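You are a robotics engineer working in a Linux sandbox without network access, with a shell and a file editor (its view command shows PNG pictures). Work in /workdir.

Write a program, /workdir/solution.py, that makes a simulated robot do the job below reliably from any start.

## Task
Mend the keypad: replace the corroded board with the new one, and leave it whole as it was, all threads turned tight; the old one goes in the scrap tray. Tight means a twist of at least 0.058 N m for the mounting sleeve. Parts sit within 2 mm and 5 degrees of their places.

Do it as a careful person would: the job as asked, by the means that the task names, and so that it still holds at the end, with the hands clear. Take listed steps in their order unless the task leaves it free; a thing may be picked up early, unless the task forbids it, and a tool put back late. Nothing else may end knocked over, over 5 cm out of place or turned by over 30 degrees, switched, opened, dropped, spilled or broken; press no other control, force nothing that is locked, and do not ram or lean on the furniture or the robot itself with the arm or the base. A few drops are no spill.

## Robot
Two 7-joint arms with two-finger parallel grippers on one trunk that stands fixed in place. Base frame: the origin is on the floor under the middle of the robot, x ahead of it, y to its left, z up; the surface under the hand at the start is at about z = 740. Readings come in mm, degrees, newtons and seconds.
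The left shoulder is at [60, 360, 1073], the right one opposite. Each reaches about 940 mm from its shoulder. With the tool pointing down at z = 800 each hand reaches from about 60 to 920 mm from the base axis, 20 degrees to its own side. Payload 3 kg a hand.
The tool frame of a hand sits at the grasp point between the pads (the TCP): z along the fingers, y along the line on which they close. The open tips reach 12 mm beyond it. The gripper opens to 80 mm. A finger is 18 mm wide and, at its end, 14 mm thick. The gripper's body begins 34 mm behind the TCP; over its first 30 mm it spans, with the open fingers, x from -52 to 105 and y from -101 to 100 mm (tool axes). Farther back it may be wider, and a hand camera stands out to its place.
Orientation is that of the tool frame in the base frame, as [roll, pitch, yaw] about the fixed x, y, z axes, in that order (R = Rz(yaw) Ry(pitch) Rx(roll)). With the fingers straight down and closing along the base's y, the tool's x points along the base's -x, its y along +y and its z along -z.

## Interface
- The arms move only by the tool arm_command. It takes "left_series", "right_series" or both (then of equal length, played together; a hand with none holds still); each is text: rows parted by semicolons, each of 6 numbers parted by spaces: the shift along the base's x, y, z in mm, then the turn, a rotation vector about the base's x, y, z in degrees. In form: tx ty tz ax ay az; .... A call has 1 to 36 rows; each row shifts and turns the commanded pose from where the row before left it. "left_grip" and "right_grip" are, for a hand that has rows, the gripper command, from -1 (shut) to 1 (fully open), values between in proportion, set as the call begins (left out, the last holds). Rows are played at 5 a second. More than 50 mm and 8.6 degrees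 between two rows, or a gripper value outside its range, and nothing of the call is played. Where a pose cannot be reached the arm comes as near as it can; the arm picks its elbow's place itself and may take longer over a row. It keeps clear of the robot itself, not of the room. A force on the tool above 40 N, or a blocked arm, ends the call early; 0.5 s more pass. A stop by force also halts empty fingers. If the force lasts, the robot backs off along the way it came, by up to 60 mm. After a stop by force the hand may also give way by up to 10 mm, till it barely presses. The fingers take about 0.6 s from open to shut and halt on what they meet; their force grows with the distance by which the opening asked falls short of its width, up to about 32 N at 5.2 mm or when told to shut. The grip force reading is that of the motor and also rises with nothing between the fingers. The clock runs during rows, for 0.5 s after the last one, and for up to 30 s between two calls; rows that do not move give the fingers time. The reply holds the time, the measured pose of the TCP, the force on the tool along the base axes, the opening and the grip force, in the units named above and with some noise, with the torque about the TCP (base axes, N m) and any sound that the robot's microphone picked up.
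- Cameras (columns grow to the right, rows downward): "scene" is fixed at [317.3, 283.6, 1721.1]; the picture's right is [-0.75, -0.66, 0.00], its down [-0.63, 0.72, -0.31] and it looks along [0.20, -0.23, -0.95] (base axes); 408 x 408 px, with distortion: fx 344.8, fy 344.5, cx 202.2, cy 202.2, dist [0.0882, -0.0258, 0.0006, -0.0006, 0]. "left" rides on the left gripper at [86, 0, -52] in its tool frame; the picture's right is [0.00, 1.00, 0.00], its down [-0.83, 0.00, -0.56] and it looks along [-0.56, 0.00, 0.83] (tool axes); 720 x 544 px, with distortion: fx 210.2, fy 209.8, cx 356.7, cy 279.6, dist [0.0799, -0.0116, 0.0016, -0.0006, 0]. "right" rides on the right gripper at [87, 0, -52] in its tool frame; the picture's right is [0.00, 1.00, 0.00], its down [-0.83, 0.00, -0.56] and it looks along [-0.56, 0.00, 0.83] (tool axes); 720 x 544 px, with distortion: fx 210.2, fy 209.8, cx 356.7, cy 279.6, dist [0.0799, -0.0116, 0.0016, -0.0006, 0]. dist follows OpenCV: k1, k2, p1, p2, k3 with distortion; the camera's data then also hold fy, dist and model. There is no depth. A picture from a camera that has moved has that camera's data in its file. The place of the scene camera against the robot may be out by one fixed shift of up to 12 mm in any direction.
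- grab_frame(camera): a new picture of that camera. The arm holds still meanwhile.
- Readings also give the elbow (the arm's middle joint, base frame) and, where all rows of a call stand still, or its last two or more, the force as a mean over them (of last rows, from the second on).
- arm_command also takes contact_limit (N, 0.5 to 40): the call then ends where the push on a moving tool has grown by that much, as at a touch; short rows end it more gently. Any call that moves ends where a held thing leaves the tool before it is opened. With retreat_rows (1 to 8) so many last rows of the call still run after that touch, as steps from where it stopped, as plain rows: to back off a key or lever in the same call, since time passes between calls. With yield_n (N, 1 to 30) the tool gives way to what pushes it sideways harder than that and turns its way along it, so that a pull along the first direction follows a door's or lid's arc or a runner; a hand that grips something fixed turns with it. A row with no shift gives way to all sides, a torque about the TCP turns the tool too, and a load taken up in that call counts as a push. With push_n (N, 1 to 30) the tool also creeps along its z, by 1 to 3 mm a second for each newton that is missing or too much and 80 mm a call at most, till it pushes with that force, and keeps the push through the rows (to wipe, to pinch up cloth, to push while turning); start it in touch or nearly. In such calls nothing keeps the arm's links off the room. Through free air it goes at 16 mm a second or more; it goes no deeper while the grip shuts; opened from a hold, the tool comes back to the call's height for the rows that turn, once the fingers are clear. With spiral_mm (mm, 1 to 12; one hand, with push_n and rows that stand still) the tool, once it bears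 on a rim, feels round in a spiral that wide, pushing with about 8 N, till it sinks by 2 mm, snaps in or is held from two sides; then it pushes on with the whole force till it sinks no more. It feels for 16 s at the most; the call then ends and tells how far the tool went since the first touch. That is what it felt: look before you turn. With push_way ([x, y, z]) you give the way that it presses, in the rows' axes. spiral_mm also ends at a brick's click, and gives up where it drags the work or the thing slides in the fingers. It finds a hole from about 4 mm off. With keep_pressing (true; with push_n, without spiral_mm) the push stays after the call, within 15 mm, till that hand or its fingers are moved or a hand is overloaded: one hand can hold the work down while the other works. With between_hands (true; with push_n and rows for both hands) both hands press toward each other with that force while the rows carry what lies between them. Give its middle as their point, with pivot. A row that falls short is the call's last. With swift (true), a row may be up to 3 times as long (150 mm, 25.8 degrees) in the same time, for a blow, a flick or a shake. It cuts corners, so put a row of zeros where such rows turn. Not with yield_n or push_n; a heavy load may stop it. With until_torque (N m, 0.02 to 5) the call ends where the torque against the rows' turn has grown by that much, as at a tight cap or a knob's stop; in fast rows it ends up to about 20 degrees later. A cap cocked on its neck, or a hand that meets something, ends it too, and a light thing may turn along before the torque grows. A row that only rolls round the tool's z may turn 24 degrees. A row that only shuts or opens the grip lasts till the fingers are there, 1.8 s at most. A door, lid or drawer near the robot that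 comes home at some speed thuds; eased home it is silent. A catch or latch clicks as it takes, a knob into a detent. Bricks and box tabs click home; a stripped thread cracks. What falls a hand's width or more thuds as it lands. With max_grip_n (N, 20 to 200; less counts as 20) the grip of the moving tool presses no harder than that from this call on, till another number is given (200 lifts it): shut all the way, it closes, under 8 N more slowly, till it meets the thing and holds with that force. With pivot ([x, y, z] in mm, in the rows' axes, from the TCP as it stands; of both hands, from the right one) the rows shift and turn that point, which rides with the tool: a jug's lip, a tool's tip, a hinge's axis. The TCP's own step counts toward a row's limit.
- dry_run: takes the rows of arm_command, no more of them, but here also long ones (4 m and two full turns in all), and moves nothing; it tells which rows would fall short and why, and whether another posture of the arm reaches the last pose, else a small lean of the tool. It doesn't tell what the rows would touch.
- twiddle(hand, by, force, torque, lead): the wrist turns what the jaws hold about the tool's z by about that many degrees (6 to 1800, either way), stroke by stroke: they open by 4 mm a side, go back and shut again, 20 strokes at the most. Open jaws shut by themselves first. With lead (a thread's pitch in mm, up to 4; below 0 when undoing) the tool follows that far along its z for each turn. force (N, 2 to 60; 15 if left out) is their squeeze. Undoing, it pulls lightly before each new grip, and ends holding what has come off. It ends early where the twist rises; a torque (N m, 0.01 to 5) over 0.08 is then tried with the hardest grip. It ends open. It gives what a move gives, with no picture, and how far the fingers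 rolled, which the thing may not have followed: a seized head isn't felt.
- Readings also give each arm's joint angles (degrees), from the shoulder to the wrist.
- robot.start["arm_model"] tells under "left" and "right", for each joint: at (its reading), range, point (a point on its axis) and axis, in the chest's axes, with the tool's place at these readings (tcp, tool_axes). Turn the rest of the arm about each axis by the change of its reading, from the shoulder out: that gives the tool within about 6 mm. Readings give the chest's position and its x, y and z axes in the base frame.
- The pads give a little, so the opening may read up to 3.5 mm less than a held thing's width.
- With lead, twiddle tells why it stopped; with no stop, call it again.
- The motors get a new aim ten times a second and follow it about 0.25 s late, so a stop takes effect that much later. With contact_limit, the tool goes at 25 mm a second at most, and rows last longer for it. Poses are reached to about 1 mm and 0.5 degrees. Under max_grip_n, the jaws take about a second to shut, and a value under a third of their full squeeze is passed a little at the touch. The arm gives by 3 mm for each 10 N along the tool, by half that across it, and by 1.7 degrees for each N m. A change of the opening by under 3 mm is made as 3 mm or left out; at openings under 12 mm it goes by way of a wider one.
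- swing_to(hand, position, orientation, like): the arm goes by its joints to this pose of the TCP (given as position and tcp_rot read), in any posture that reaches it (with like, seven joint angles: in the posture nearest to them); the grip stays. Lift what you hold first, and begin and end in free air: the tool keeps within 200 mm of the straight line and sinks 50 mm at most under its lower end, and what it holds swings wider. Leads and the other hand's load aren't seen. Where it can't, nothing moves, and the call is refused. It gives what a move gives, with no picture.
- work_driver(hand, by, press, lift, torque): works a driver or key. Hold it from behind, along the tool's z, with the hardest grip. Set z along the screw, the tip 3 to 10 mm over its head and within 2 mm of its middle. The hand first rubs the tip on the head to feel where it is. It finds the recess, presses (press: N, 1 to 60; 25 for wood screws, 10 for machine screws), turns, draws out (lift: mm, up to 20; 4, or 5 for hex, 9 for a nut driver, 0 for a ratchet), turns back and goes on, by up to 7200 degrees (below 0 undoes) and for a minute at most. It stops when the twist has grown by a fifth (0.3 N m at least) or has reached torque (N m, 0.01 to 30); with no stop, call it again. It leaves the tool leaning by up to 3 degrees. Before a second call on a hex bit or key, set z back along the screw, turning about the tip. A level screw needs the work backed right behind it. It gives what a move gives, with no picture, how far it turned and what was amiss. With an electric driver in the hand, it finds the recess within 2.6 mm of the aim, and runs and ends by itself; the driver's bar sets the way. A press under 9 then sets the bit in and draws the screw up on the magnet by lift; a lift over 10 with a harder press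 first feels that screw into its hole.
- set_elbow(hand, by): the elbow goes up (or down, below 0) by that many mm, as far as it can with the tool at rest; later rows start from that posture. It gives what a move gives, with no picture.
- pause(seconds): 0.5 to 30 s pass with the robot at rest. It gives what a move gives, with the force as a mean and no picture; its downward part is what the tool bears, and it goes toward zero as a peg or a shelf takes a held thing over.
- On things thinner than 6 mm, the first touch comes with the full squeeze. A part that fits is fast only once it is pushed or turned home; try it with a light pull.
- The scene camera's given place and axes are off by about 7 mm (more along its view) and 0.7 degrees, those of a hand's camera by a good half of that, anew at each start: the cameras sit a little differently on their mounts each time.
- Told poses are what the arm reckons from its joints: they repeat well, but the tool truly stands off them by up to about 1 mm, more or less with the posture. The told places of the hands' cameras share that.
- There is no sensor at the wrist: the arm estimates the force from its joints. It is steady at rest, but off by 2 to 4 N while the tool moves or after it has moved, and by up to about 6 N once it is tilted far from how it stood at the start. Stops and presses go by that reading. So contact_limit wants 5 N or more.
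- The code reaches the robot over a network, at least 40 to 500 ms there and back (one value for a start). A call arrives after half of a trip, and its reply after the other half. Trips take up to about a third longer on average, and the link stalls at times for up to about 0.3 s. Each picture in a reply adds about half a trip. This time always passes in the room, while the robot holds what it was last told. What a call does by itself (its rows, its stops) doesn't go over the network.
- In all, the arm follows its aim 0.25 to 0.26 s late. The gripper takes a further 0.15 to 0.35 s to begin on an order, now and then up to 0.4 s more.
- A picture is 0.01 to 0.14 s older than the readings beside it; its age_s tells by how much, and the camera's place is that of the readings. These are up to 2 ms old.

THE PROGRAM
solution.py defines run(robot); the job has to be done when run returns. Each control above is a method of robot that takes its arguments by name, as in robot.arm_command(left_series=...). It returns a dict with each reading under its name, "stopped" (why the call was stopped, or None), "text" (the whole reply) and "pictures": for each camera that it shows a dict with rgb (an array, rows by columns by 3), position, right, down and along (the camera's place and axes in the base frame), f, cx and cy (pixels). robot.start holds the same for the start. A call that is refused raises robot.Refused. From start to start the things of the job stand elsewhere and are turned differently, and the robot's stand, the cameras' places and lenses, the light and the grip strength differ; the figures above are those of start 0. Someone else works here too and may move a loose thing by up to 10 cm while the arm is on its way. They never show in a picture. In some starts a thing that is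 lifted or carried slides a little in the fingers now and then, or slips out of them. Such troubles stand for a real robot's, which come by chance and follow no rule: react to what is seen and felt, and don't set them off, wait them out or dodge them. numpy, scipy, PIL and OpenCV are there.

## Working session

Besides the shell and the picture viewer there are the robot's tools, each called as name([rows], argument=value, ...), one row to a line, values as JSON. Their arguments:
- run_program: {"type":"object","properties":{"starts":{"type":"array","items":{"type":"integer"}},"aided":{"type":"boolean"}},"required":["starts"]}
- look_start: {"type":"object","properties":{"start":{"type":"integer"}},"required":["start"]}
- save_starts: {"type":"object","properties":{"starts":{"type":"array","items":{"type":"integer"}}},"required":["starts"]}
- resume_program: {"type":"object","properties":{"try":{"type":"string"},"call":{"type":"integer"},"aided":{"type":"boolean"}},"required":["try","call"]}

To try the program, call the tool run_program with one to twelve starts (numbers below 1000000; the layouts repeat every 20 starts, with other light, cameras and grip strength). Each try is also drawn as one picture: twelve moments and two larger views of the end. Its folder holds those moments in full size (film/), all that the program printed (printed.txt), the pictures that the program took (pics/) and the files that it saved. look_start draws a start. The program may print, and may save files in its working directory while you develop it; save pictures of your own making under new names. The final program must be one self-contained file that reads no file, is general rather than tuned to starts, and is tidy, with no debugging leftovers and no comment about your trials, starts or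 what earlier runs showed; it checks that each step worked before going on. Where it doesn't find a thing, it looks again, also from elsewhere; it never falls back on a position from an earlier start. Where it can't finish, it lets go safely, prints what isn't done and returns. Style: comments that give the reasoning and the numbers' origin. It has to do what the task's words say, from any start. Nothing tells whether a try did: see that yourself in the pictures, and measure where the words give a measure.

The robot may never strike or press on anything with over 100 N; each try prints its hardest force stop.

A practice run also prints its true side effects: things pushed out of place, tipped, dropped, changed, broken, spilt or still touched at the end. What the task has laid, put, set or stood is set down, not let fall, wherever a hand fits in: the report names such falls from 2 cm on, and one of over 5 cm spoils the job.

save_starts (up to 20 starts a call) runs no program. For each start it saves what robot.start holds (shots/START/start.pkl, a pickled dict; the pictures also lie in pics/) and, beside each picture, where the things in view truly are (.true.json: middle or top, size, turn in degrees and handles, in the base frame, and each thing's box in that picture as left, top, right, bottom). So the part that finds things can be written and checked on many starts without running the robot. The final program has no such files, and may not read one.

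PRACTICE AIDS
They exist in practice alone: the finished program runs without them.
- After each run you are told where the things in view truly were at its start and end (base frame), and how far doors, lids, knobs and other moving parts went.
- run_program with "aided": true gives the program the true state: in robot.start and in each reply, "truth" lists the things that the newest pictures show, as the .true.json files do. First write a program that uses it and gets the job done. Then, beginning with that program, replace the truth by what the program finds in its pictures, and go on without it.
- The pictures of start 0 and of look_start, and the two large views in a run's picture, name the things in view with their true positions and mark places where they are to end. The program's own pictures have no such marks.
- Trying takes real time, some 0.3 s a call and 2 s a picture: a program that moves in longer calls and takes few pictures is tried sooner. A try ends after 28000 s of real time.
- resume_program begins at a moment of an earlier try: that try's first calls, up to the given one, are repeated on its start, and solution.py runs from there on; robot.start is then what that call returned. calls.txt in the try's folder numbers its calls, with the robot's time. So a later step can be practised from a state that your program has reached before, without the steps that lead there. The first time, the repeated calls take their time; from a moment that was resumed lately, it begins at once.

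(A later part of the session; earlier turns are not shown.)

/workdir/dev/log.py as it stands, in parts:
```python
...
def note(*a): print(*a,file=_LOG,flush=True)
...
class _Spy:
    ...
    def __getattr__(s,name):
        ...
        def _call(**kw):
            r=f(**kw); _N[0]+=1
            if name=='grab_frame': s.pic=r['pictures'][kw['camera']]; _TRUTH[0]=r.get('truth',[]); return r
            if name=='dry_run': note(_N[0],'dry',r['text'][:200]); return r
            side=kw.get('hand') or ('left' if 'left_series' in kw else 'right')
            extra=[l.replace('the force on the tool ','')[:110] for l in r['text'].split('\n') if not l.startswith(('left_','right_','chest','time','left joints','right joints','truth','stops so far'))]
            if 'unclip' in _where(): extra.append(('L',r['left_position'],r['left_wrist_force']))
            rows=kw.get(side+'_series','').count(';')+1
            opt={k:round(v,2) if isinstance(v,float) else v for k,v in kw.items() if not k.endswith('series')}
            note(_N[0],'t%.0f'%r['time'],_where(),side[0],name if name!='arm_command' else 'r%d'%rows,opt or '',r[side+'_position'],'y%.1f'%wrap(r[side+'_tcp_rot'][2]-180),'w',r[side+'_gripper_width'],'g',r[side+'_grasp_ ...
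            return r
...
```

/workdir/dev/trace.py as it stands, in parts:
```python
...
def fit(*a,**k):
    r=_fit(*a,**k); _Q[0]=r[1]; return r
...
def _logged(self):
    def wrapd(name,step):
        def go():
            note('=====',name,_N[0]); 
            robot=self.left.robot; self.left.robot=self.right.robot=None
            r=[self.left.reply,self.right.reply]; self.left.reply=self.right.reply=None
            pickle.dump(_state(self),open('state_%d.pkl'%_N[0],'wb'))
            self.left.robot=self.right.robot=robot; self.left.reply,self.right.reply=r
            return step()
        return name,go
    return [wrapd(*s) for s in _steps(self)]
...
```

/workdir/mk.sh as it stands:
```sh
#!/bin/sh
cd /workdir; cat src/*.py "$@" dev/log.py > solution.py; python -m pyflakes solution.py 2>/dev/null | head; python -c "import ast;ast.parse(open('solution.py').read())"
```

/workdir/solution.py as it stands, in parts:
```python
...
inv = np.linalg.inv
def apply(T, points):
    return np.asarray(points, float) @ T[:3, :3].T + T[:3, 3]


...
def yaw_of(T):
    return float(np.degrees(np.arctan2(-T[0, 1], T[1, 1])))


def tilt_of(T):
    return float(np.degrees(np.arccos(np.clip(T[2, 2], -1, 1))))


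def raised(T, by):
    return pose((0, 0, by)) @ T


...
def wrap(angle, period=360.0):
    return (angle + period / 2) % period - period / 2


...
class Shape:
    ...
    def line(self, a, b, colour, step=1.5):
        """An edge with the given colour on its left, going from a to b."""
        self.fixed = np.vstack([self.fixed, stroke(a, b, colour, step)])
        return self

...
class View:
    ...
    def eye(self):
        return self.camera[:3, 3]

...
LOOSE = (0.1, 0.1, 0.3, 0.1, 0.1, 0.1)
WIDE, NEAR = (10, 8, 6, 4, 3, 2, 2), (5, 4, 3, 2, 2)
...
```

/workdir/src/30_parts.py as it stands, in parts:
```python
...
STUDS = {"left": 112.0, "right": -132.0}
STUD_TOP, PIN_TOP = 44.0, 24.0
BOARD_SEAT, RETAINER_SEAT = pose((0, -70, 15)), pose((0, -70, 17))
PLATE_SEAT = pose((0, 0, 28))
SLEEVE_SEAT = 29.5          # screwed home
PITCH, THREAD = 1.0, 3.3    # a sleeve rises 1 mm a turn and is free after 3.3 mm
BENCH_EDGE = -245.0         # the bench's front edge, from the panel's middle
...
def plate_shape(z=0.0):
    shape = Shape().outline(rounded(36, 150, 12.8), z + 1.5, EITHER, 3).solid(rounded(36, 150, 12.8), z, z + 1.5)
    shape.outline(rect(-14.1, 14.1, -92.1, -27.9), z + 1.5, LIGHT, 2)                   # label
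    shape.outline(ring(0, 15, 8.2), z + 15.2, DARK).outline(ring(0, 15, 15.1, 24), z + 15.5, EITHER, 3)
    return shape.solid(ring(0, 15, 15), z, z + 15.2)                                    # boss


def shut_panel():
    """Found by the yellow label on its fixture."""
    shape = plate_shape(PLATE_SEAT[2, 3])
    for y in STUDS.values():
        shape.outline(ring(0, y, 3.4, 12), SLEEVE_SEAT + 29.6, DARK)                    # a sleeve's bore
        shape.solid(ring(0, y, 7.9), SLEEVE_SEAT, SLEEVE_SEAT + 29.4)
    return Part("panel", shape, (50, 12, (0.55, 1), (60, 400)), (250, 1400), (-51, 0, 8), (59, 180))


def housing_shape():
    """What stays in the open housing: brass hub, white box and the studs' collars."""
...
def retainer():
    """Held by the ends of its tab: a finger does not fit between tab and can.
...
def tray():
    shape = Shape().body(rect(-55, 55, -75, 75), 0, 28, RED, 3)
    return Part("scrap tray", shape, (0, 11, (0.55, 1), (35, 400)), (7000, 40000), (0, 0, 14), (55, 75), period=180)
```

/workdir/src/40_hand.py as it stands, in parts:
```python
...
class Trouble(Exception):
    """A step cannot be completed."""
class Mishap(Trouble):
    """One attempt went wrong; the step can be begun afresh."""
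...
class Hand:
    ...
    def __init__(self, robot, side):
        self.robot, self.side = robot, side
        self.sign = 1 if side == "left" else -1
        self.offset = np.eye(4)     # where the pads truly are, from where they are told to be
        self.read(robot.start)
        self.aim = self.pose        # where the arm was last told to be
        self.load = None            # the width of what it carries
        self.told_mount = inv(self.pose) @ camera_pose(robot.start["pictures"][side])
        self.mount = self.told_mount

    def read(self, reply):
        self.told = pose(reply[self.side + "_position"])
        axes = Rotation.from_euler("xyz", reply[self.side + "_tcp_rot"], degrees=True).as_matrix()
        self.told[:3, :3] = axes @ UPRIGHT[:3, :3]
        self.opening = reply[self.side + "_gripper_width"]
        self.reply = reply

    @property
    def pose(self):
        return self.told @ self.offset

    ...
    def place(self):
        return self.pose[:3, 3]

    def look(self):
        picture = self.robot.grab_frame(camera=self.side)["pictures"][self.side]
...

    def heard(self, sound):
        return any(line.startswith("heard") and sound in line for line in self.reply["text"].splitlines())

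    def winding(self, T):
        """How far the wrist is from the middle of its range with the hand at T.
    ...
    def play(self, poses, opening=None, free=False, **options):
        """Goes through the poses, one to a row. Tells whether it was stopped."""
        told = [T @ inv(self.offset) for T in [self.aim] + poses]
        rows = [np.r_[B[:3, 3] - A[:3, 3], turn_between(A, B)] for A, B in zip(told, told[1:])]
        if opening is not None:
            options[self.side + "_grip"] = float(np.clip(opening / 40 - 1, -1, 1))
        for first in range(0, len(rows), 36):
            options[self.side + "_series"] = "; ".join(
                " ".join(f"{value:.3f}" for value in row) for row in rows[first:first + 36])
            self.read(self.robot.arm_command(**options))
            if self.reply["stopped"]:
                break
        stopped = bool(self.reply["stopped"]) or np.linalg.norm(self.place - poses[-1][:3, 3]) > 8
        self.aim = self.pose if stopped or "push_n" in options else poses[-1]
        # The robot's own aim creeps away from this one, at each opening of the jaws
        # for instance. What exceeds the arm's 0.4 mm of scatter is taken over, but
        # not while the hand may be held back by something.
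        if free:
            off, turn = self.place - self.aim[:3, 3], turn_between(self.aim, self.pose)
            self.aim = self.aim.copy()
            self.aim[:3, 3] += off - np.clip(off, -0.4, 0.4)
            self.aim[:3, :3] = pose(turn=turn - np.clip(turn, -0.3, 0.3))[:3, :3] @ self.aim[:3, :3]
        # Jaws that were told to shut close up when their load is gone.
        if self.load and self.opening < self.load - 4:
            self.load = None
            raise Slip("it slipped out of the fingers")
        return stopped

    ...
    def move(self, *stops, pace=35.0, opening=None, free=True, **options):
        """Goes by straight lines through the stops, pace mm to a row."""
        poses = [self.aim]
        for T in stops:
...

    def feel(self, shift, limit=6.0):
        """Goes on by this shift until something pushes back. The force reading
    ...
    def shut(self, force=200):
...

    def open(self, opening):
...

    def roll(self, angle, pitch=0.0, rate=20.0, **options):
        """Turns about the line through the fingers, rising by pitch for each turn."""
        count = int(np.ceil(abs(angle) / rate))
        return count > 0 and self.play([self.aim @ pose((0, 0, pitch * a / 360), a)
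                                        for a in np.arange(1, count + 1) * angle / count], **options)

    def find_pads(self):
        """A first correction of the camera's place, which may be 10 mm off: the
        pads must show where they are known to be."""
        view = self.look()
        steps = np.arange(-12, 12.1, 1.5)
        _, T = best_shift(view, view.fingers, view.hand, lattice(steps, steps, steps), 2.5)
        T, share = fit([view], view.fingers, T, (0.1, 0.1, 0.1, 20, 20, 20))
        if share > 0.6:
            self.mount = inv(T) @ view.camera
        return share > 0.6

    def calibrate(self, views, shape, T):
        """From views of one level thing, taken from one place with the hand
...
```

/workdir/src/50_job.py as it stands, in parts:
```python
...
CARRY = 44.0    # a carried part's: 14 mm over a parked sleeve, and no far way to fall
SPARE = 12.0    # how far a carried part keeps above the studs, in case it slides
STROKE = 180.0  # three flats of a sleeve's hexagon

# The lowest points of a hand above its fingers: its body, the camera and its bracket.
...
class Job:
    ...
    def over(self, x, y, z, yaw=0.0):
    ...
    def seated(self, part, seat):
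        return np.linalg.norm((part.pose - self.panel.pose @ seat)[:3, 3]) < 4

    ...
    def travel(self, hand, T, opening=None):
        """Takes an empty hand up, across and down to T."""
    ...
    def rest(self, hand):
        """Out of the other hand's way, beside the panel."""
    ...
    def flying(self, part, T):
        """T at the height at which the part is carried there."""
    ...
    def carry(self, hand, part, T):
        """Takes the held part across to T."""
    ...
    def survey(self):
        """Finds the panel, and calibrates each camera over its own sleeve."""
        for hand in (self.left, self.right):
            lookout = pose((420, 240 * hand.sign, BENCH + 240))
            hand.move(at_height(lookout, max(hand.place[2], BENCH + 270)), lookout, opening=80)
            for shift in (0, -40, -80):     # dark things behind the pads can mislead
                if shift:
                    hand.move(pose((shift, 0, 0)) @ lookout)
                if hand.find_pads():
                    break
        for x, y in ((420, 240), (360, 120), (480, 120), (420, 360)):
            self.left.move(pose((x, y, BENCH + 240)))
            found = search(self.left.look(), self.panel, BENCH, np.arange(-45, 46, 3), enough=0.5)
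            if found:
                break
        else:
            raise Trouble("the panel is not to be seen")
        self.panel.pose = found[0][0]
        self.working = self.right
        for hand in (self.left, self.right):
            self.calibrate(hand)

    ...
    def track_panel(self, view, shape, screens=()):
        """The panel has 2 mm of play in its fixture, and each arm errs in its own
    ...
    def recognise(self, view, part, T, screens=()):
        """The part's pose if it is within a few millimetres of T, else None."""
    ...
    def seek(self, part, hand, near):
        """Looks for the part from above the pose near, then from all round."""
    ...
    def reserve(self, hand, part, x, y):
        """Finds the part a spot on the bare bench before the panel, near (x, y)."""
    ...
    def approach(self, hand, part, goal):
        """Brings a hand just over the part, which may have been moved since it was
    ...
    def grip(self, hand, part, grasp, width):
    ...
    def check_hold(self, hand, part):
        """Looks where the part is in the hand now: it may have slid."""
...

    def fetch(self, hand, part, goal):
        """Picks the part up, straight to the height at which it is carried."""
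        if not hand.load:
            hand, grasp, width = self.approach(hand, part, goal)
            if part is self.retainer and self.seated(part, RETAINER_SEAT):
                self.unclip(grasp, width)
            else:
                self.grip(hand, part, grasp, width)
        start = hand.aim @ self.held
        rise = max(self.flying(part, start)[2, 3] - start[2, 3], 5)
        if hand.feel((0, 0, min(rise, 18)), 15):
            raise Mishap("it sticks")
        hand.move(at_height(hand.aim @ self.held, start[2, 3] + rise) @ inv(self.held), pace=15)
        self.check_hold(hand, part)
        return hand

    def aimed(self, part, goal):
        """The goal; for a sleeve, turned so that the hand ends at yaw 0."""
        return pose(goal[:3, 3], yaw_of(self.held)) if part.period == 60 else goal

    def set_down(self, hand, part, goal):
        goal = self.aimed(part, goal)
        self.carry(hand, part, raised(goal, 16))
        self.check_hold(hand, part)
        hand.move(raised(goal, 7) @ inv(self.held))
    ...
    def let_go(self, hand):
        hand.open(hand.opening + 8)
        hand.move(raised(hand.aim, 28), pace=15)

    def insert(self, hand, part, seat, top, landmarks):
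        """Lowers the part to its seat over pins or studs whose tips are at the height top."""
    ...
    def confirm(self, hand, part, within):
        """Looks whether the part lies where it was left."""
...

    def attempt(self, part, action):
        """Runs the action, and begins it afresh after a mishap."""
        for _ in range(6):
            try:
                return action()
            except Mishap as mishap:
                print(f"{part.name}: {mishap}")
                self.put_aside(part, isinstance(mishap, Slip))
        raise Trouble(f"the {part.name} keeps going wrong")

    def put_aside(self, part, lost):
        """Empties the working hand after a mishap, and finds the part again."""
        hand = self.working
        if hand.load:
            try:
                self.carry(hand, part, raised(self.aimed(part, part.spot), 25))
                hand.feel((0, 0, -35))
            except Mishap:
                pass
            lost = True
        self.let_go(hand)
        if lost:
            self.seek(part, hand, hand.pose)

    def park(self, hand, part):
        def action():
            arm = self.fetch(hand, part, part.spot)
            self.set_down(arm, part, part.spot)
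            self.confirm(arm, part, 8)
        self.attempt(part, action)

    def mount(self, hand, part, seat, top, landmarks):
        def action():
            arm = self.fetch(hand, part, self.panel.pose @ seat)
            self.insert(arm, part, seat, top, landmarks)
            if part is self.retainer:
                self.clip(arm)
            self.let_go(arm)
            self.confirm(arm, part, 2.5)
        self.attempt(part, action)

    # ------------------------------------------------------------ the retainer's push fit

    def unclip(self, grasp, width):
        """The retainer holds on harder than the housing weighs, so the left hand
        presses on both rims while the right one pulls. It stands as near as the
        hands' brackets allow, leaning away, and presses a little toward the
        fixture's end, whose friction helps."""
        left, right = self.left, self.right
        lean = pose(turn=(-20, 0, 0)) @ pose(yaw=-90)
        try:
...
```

```bash
cd /workdir && cp -r src old/src_012 && python - <<'E'
import re
p='src/40_hand.py'; s=open(p).read()
s=s.replace('''        self.offset = np.eye(4)     # where the pads truly are, from where they are told to be
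''','''        self.offset = np.eye(4)     # where the pads truly are, from where they are told to be
        self.sounds = ""            # what the microphone has picked up during its moves
''')
s=s.replace('''        self.opening = reply[self.side + "_gripper_width"]
        self.reply = reply
''','''        self.opening = reply[self.side + "_gripper_width"]
        self.squeeze = reply[self.side + "_grasp_force"]
        self.sounds += "".join(line for line in reply["text"].splitlines() if line.startswith("heard"))
        self.reply = reply
''')
s=s.replace('''    def heard(self, sound):
        return any(line.startswith("heard") and sound in line for line in self.reply["text"].splitlines())

''','')
s=s.replace('''        stopped = bool(self.reply["stopped"]) or np.linalg.norm(self.place - poses[-1][:3, 3]) > 8
''','''        stopped = bool(self.reply["stopped"]) or free and np.linalg.norm(self.place - poses[-1][:3, 3]) > 8
''')
a=s.index('    def roll(self'); b=s.index('    def find_pads')
s=s[:a]+'''    def twiddle(self, by, **options):
        """Turns a sleeve, following its thread. Tells how far, and why it stopped."""
        self.read(self.robot.twiddle(hand=self.side, by=by, lead=PITCH if by > 0 else -PITCH, **options))
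        self.aim = self.pose
        return abs(self.reply["fingers rolled"]), self.reply["stopped"] or ""

'''+s[b:]
open(p,'w').write(s)

p='src/50_job.py'; s=open(p).read()
s=s.replace('STROKE = 180.0  # three flats of a sleeve\'s hexagon\n','')
a=s.index('    def fetch(self'); b=s.index('    def aimed(self')
s=s[:a]+'''    def fetch(self, hand, part, goal):
        """Picks the part up, straight to the height at which it is carried."""
        hand, grasp, width = self.approach(hand, part, goal)
        if part is self.retainer and self.seated(part, RETAINER_SEAT):
            self.unclip(grasp, width)
        else:
            self.grip(hand, part, grasp, width)
            if any(self.seated(part, seat) for seat in SLEEVE_SEATS.values()):
                self.unscrew(hand, part)
        start = hand.aim
        rise = max(self.flying(part, start @ self.held)[2, 3] - (start @ self.held)[2, 3], 5)
        if hand.feel((0, 0, min(rise, 18)), 15):
            self.put_back(hand, start, "it sticks")
        hand.move(raised(start, rise), pace=15)
        self.check_hold(hand, part)
        return hand

    def put_back(self, hand, T, why):
        """Gives up a part that does not come away, leaving it where it was."""
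        hand.move(T, pace=2, free=False)
        self.let_go(hand)
        raise Mishap(why)

'''+s[b:]
s=s.replace('''        hand.open(hand.opening + 8)
        hand.move(raised(hand.aim, 28), pace=15)
''','''        """Opens no wider than the housing has room for, and draws the fingers out."""
        if hand.squeeze > 5:
            hand.open(hand.opening + 8)
        hand.move(raised(hand.aim, 28), pace=15)
''')
a=s.index('    def attempt(self')
s=s[:a]+'''    def put_aside(self, part, lost):
        """Empties the working hand after a mishap, and finds the part again."""
        hand = self.working
        if hand.load:
            try:
                self.carry(hand, part, raised(self.aimed(part, part.spot), 25))
                hand.feel((0, 0, -35))
            except Mishap:
                pass
            lost = True
        self.let_go(hand)
        if lost:
            self.seek(part, hand, hand.pose)

    def move_to(self, hand, part, goal):
        hand = self.fetch(hand, part, goal)
        self.set_down(hand, part, goal)
        self.confirm(hand, part, 8)

    def park(self, hand, part, x, y):
        """Lays a part on the bench, unless it has come to lie there already."""
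        if part.pose[2, 3] > self.bench + 4 or tilt_of(part.pose) > 3:
            self.reserve(hand, part, x, y)
            self.move_to(hand, part, part.spot)

    def mount(self, hand, part, seat, top, landmarks):
        hand = self.fetch(hand, part, self.panel.pose @ seat)
        hand.sounds = ""
        self.insert(hand, part, seat, top, landmarks)
        if part is self.retainer:
            self.clip(hand)
        self.let_go(hand)
        self.confirm(hand, part, 2.5)

    # ------------------------------------------------------------ the retainer's push fit

    def unclip(self, grasp, width):
        """The retainer holds on harder than the housing weighs, so the left hand
        presses on both rims while the right one pulls. It stands as near as the
        hands' brackets allow, leaning away, and presses a little toward the
        fixture's end, whose friction helps."""
        left, right = self.left, self.right
        lean = pose(turn=(-20, 0, 0)) @ pose(yaw=-90)
        try:
            left.move(self.over(0, 160, 110) @ lean, self.over(0, 48, 58) @ lean, opening=56, pace=25)
            if not left.feel((0, 0, -22)):
                raise Mishap("the housing's rim is not where it should be")
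            way = self.panel.pose[:3, :3] @ (0, -0.42, -0.91)
            left.play([left.aim] * 8, push_n=30, push_way=way.round(3).tolist(), keep_pressing=True)
            seen = self.recognise(right.look(), self.retainer, self.retainer.pose)
            self.retainer.pose = self.retainer.pose if seen is None else seen
            self.grip(right, self.retainer, grasp, width)
            start, low = right.aim, right.place[2]
            for _ in range(14):
                if right.move(raised(right.aim, 1.5), free=False) or right.place[2] > low + 3:
                    break
            # The arm lags its aim by 1 mm for each 2 N: a loose retainer follows
            # closely, the whole housing only under some 20 N.
            if right.place[2] < low + 3 or (right.aim[2, 3] - start[2, 3]) - (right.place[2] - low) > 4:
                self.put_back(right, start, "it does not come off")
        finally:
            left.move(left.pose @ pose((0, 0, 25)), self.over(0, 160, 110) @ lean,
                      self.over(-130, 400, 150), pace=25)

    def clip(self, hand):
        """Presses the retainer home in steps of about 2 N, until it snaps in."""
        for _ in range(19):
            if "snap" in hand.sounds or hand.move(raised(hand.aim, -1.0), free=False):
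                break
        hand.move(hand.pose, free=False)
        if "snap" not in hand.sounds:
            self.let_go(hand)
            raise Mishap("it does not snap home")

    # ------------------------------------------------------------ threads

    def unscrew(self, hand, part):
        """Ends with the sleeve in the hand, off its thread."""
        hand.load = None
        for _ in range(4):
            if "come off" in hand.twiddle(-1800, force=30)[1]:
                break
        else:
            raise Mishap("it does not come off its thread")
        hand.shut()
        hand.load, self.held = 14, inv(part.grasps[2][0])
        # The panel is so light that a sleeve which still held would lift it unfelt.
        start = hand.aim
        hand.move(raised(start, 2), free=False)
        view = hand.look()
        screens = [(part.shape, view.hand @ self.held)]
        T, share = max((fit([view], CLOSED, raised(self.panel.pose, z), LOOSE, WIDE, screens) for z in (0, 6)),
                       key=lambda item: item[1])
        foot = apply(inv(self.panel.pose), part.pose[:3, 3])
        if share > 0.5 and apply(T, foot)[2] > part.pose[2, 3] + 3.5:
            self.put_back(hand, raised(start, -4), "the panel comes along")

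    def screw(self, hand):
        part, seat = self.sleeves[hand.side], SLEEVE_SEATS[hand.side]
        self.mount(hand, part, raised(seat, THREAD), STUD_TOP, CLOSED)
        hand, grasp, width = self.approach(hand, part, part.pose)
        self.grip(hand, part, grasp, width)
        hand.load, turned = None, 0
        for _ in range(6):
            by, why = hand.twiddle(1800, force=20, torque=TIGHT)
            turned += by
            if "torque" in why and by < 15:
                break
        else:
            raise Mishap("it does not get tight")
        if turned < 360 * (THREAD / PITCH - 1.5):
            raise Mishap("it jams before it is home")
        self.let_go(hand)
        part.pose = pose((*part.pose[:2, 3], self.bench + SLEEVE_SEAT), yaw_of(hand.aim))
        self.confirm(hand, part, 4)

    # ------------------------------------------------------------ the steps

    def look_at_housing(self, hand, y):
        for x, z in ((0, 66), (-20, 100), (20, 130)):
            self.travel(hand, self.over(x, y, z), 60)
            if self.track_panel(hand.look(), housing_shape()):
                return
        raise Trouble("the housing does not lie in its fixture")

    def remove_retainer(self):
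        self.look_at_housing(self.right, -70)
        self.park(self.right, self.retainer, -98, 35)

    def scrap_old_board(self):
        self.seek(self.tray, self.left, self.over(0, 290, 0))
        self.old.spot = pose((*self.tray.pose[:2, 3], self.bench + 3), wrap(yaw_of(self.tray.pose), 180))
        self.move_to(self.left, self.old, self.old.spot)

    def fit_new_board(self):
        self.reserve(self.right, self.new, -190, -100)
        self.look_at_housing(self.right, -70)
        self.seek(self.new, self.right, self.over(-40, -270, 0))
        self.mount(self.right, self.new, BOARD_SEAT, PIN_TOP, housing_shape())

    def fit_retainer(self):
        self.mount(self.right, self.retainer, RETAINER_SEAT, PIN_TOP + 3, housing_shape())

    def fit_plate(self):
        self.look_at_housing(self.left, 15)
        self.mount(self.left, self.plate, PLATE_SEAT, STUD_TOP, None)

    def steps(self):
        """Each step's name, the part that it handles, and what does it."""
        left, right, sleeves = self.left, self.right, self.sleeves
        return [("find the panel", self.panel, self.survey),
                ("take off the right sleeve", sleeves["right"], lambda: self.park(right, sleeves["right"], -92, -70)),
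                ("take off the left sleeve", sleeves["left"], lambda: self.park(left, sleeves["left"], -92, 150)),
                ("take off the back plate", self.plate, lambda: self.park(left, self.plate, -178, 150)),
                ("take out the retainer", self.retainer, self.remove_retainer),
                ("put the corroded board in the scrap tray", self.old, self.scrap_old_board),
                ("put in the new board", self.new, self.fit_new_board),
                ("put back the retainer", self.retainer, self.fit_retainer),
                ("put back the back plate", self.plate, self.fit_plate),
                ("screw the left sleeve tight", sleeves["left"], lambda: self.screw(left)),
                ("screw the right sleeve tight", sleeves["right"], lambda: self.screw(right))]

    def attempt(self, part, step):
        """Runs the step, and begins it afresh after a mishap."""
        for _ in range(6):
            try:
                return step()
            except Mishap as mishap:
                print(f"{part.name}: {mishap}")
                self.put_aside(part, isinstance(mishap, Slip))
        raise Trouble(f"the {part.name} keeps going wrong")


def run(robot):
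    job = Job(robot)
    for name, part, step in job.steps():
        job.attempt(part, step)
    job.rest(job.working)
'''
s=s.replace('''        for hand in (self.left, self.right):
            self.calibrate(hand)
''','''        for hand in (self.left, self.right):
            self.calibrate(hand)
        for part, seat in ((self.plate, PLATE_SEAT), (self.retainer, RETAINER_SEAT), (self.old, BOARD_SEAT),
                           *((self.sleeves[side], SLEEVE_SEATS[side]) for side in STUDS)):
            part.pose = self.panel.pose @ seat
''')
s=s.replace('''np.linalg.norm((part.pose - self.panel.pose @ seat)[:3, 3]) < 4''','''np.linalg.norm((part.pose - self.panel.pose @ seat)[:3, 3]) < 6''')
s=s.replace('''SPARE = 12.0 ''','''TIGHT = 0.15    # N m; the task asks for 0.058, and the wrist's reading is coarse
SPARE = 12.0 ''')
open(p,'w').write(s)

p='src/30_parts.py'; s=open(p).read()
s=s.replace('''PITCH, THREAD''','''SLEEVE_SEATS = {side: pose((0, y, SLEEVE_SEAT)) for side, y in STUDS.items()}
PITCH, THREAD''',1)
s=s.replace('''def shut_panel():''','''CLOSED = plate_shape(PLATE_SEAT[2, 3])


def shut_panel():''')
open(p,'w').write(s)

p='dev/trace.py'; s=open(p).read()
s=s.replace('def wrapd(name,step):','def wrapd(name,part,step):').replace('return name,go','return name,part,go')
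open(p,'w').write(s)
p='dev/log.py'; s=open(p).read()
s=s.replace("            rows=kw.get","            if name=='twiddle' and _N[0]<45: note([k for k in r if not k.startswith(('left','right'))],r['stopped'])\n            rows=kw.get")
open(p,'w').write(s)
E
grep -n "range(-120" src/30_parts.py; ./mk.sh dev/trace.py; wc -l solution.py
```

```text
71:                [(pose((0, 0, 20.5), yaw), 14) for yaw in range(-120, 240, 60)], 60)
1299 solution.py
```

run_program(starts=[2,3,7,12], aided=true)

```text
start 2: the program ran to its end; ended at 275 s after 68 calls; force stops 0; side effects: none; picture: runs/013_start2/film.png
truly, at the start (base frame, mm): new board middle [611.0, -145.0, 759.0], turned -61.0 degrees; panel back plate middle [545.0, 150.0, 776.0], turned -90.0 degrees; mounting sleeve middle [545.0, 262.0, 784.0], turned -90.0 degrees; mounting sleeve middle [545.0, 18.0, 784.0], turned -90.0 degrees; scrap tray top [535.0, 440.0, 743.0], turned -90.0 degrees; spares rest middle [585.0, -122.0, 746.0], turned -95.0 degrees; scrap tray middle [535.0, 440.0, 754.0], turned -90.0 degrees; returned keypad panel middle [545.0, 150.0, 766.0], turned -90.0 degrees; keypad leaflet middle [730.0, 213.0, 873.0], turned -95.0 degrees
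truly, at the end (base frame, mm): new board middle [611.0, -145.0, 759.0], turned -61.0 degrees; panel back plate middle [544.0, 151.0, 776.0], turned -90.0 degrees; mounting sleeve middle [516.0, 291.0, 776.0], turned -139.0 degrees; mounting sleeve middle [454.0, 80.0, 755.0], turned 90.0 degrees; scrap tray top [535.0, 440.0, 743.0], turned -90.0 degrees; returned keypad panel middle [545.0, 151.0, 766.0], turned -90.0 degrees; keypad leaflet middle [730.0, 213.0, 873.0], turned -95.0 degrees; scrap tray middle [535.0, 440.0, 754.0], turned -90.0 degrees; spares rest middle [585.0, -122.0, 746.0], turned -95.0 degrees
left sleeve: it was stopped on its way
^^^^^^^^^^^^^^
  File "solution.py", line 752, in travel
    raise Mishap("the hand was stopped on its way")
<run_path>.Mishap: the hand was stopped on its way

start 3: the program ran to its end; ended at 773 s after 278 calls; force stops 0; side effects: none; picture: runs/013_start3/film.png
truly, at the start (base frame, mm): new board middle [486.0, -88.0, 746.0], turned 156.0 degrees; panel back plate middle [645.0, 100.0, 776.0], turned -90.0 degrees; mounting sleeve middle [645.0, 212.0, 784.0], turned -90.0 degrees; mounting sleeve middle [645.0, -32.0, 784.0], turned -90.0 degrees; scrap tray top [635.0, 390.0, 743.0], turned -90.0 degrees; spares rest middle [615.0, -165.0, 746.0], turned -90.0 degrees; returned keypad panel middle [645.0, 100.0, 766.0], turned -90.0 degrees; scrap tray middle [635.0, 390.0, 754.0], turned -90.0 degrees
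truly, at the end (base frame, mm): panel back plate middle [645.0, 100.0, 776.0], turned -90.0 degrees; mounting sleeve middle [645.0, 212.0, 784.0], turned -107.0 degrees; mounting sleeve middle [645.0, -32.0, 784.0], turned 73.0 degrees; corroded board middle [635.0, 390.0, 750.0], turned -90.0 degrees; scrap tray top [635.0, 390.0, 743.0], turned -90.0 degrees; scrap tray middle [635.0, 390.0, 754.0], turned -90.0 degrees; spares rest middle [615.0, -165.0, 746.0], turned -90.0 degrees; returned keypad panel middle [645.0, 100.0, 766.0], turned -90.0 degrees

start 7: the program ran to its end; ended at 143 s after 44 calls; force stops 0; side effects: none; picture: runs/013_start7/film.png
truly, at the start (base frame, mm): new board middle [637.0, -338.0, 746.0], turned 18.0 degrees; panel back plate middle [545.0, 0.0, 776.0], turned -90.0 degrees; mounting sleeve middle [545.0, 112.0, 784.0], turned -90.0 degrees; mounting sleeve middle [545.0, -132.0, 784.0], turned -90.0 degrees; scrap tray top [535.0, 290.0, 743.0], turned -90.0 degrees; keypad leaflet middle [780.0, 119.0, 873.0], turned -75.0 degrees; scrap tray middle [535.0, 290.0, 754.0], turned -90.0 degrees; returned keypad panel middle [545.0, 0.0, 766.0], turned -90.0 degrees; spares rest middle [515.0, -265.0, 746.0], turned -90.0 degrees
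truly, at the end (base frame, mm): new board middle [637.0, -338.0, 746.0], turned 18.0 degrees; panel back plate middle [545.0, 0.0, 776.0], turned -90.0 degrees; mounting sleeve middle [544.0, 112.0, 784.0], turned -90.0 degrees; mounting sleeve middle [517.0, -113.0, 784.0], turned 15.0 degrees; scrap tray top [535.0, 290.0, 743.0], turned -90.0 degrees; returned keypad panel middle [545.0, 0.0, 766.0], turned -90.0 degrees; spares rest middle [515.0, -265.0, 746.0], turned -90.0 degrees; scrap tray middle [535.0, 290.0, 754.0], turned -90.0 degrees; keypad leaflet middle [780.0, 119.0, 873.0], turned -75.0 degrees
right sleeve: it was stopped on its way
^^^^^^^^^^^^^^
  File "solution.py", line 752, in travel
    raise Mishap("the hand was stopped on its way")
<run_path>.Mishap: the hand was stopped on its way

start 12: the program ran to its end; ended at 141 s after 44 calls; force stops 0; side effects: none; picture: runs/013_start12/film.png
truly, at the start (base frame, mm): new board middle [660.0, -212.0, 746.0], turned -78.0 degrees; panel back plate middle [545.0, -100.0, 776.0], turned -90.0 degrees; mounting sleeve middle [545.0, 12.0, 784.0], turned -90.0 degrees; mounting sleeve middle [545.0, -232.0, 784.0], turned -90.0 degrees; scrap tray top [535.0, 190.0, 743.0], turned -90.0 degrees; scrap tray middle [535.0, 190.0, 754.0], turned -90.0 degrees; spares rest middle [515.0, -365.0, 746.0], turned -90.0 degrees; returned keypad panel middle [545.0, -100.0, 766.0], turned -90.0 degrees; keypad leaflet middle [827.0, -11.0, 873.0], turned -84.0 degrees
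truly, at the end (base frame, mm): new board middle [660.0, -212.0, 746.0], turned -78.0 degrees; panel back plate middle [544.0, -99.0, 776.0], turned -90.0 degrees; mounting sleeve middle [545.0, 13.0, 784.0], turned -90.0 degrees; mounting sleeve middle [522.0, -216.0, 784.0], turned 6.0 degrees; scrap tray top [535.0, 190.0, 743.0], turned -90.0 degrees; returned keypad panel middle [545.0, -99.0, 766.0], turned -90.0 degrees; spares rest middle [515.0, -365.0, 746.0], turned -90.0 degrees; scrap tray middle [535.0, 190.0, 754.0], turned -90.0 degrees; keypad leaflet middle [827.0, -11.0, 873.0], turned -84.0 degrees
right sleeve: it was stopped on its way
^^^^^^^^^^^^^^
  File "solution.py", line 752, in travel
    raise Mishap("the hand was stopped on its way")
<run_path>.Mishap: the hand was stopped on its way
```

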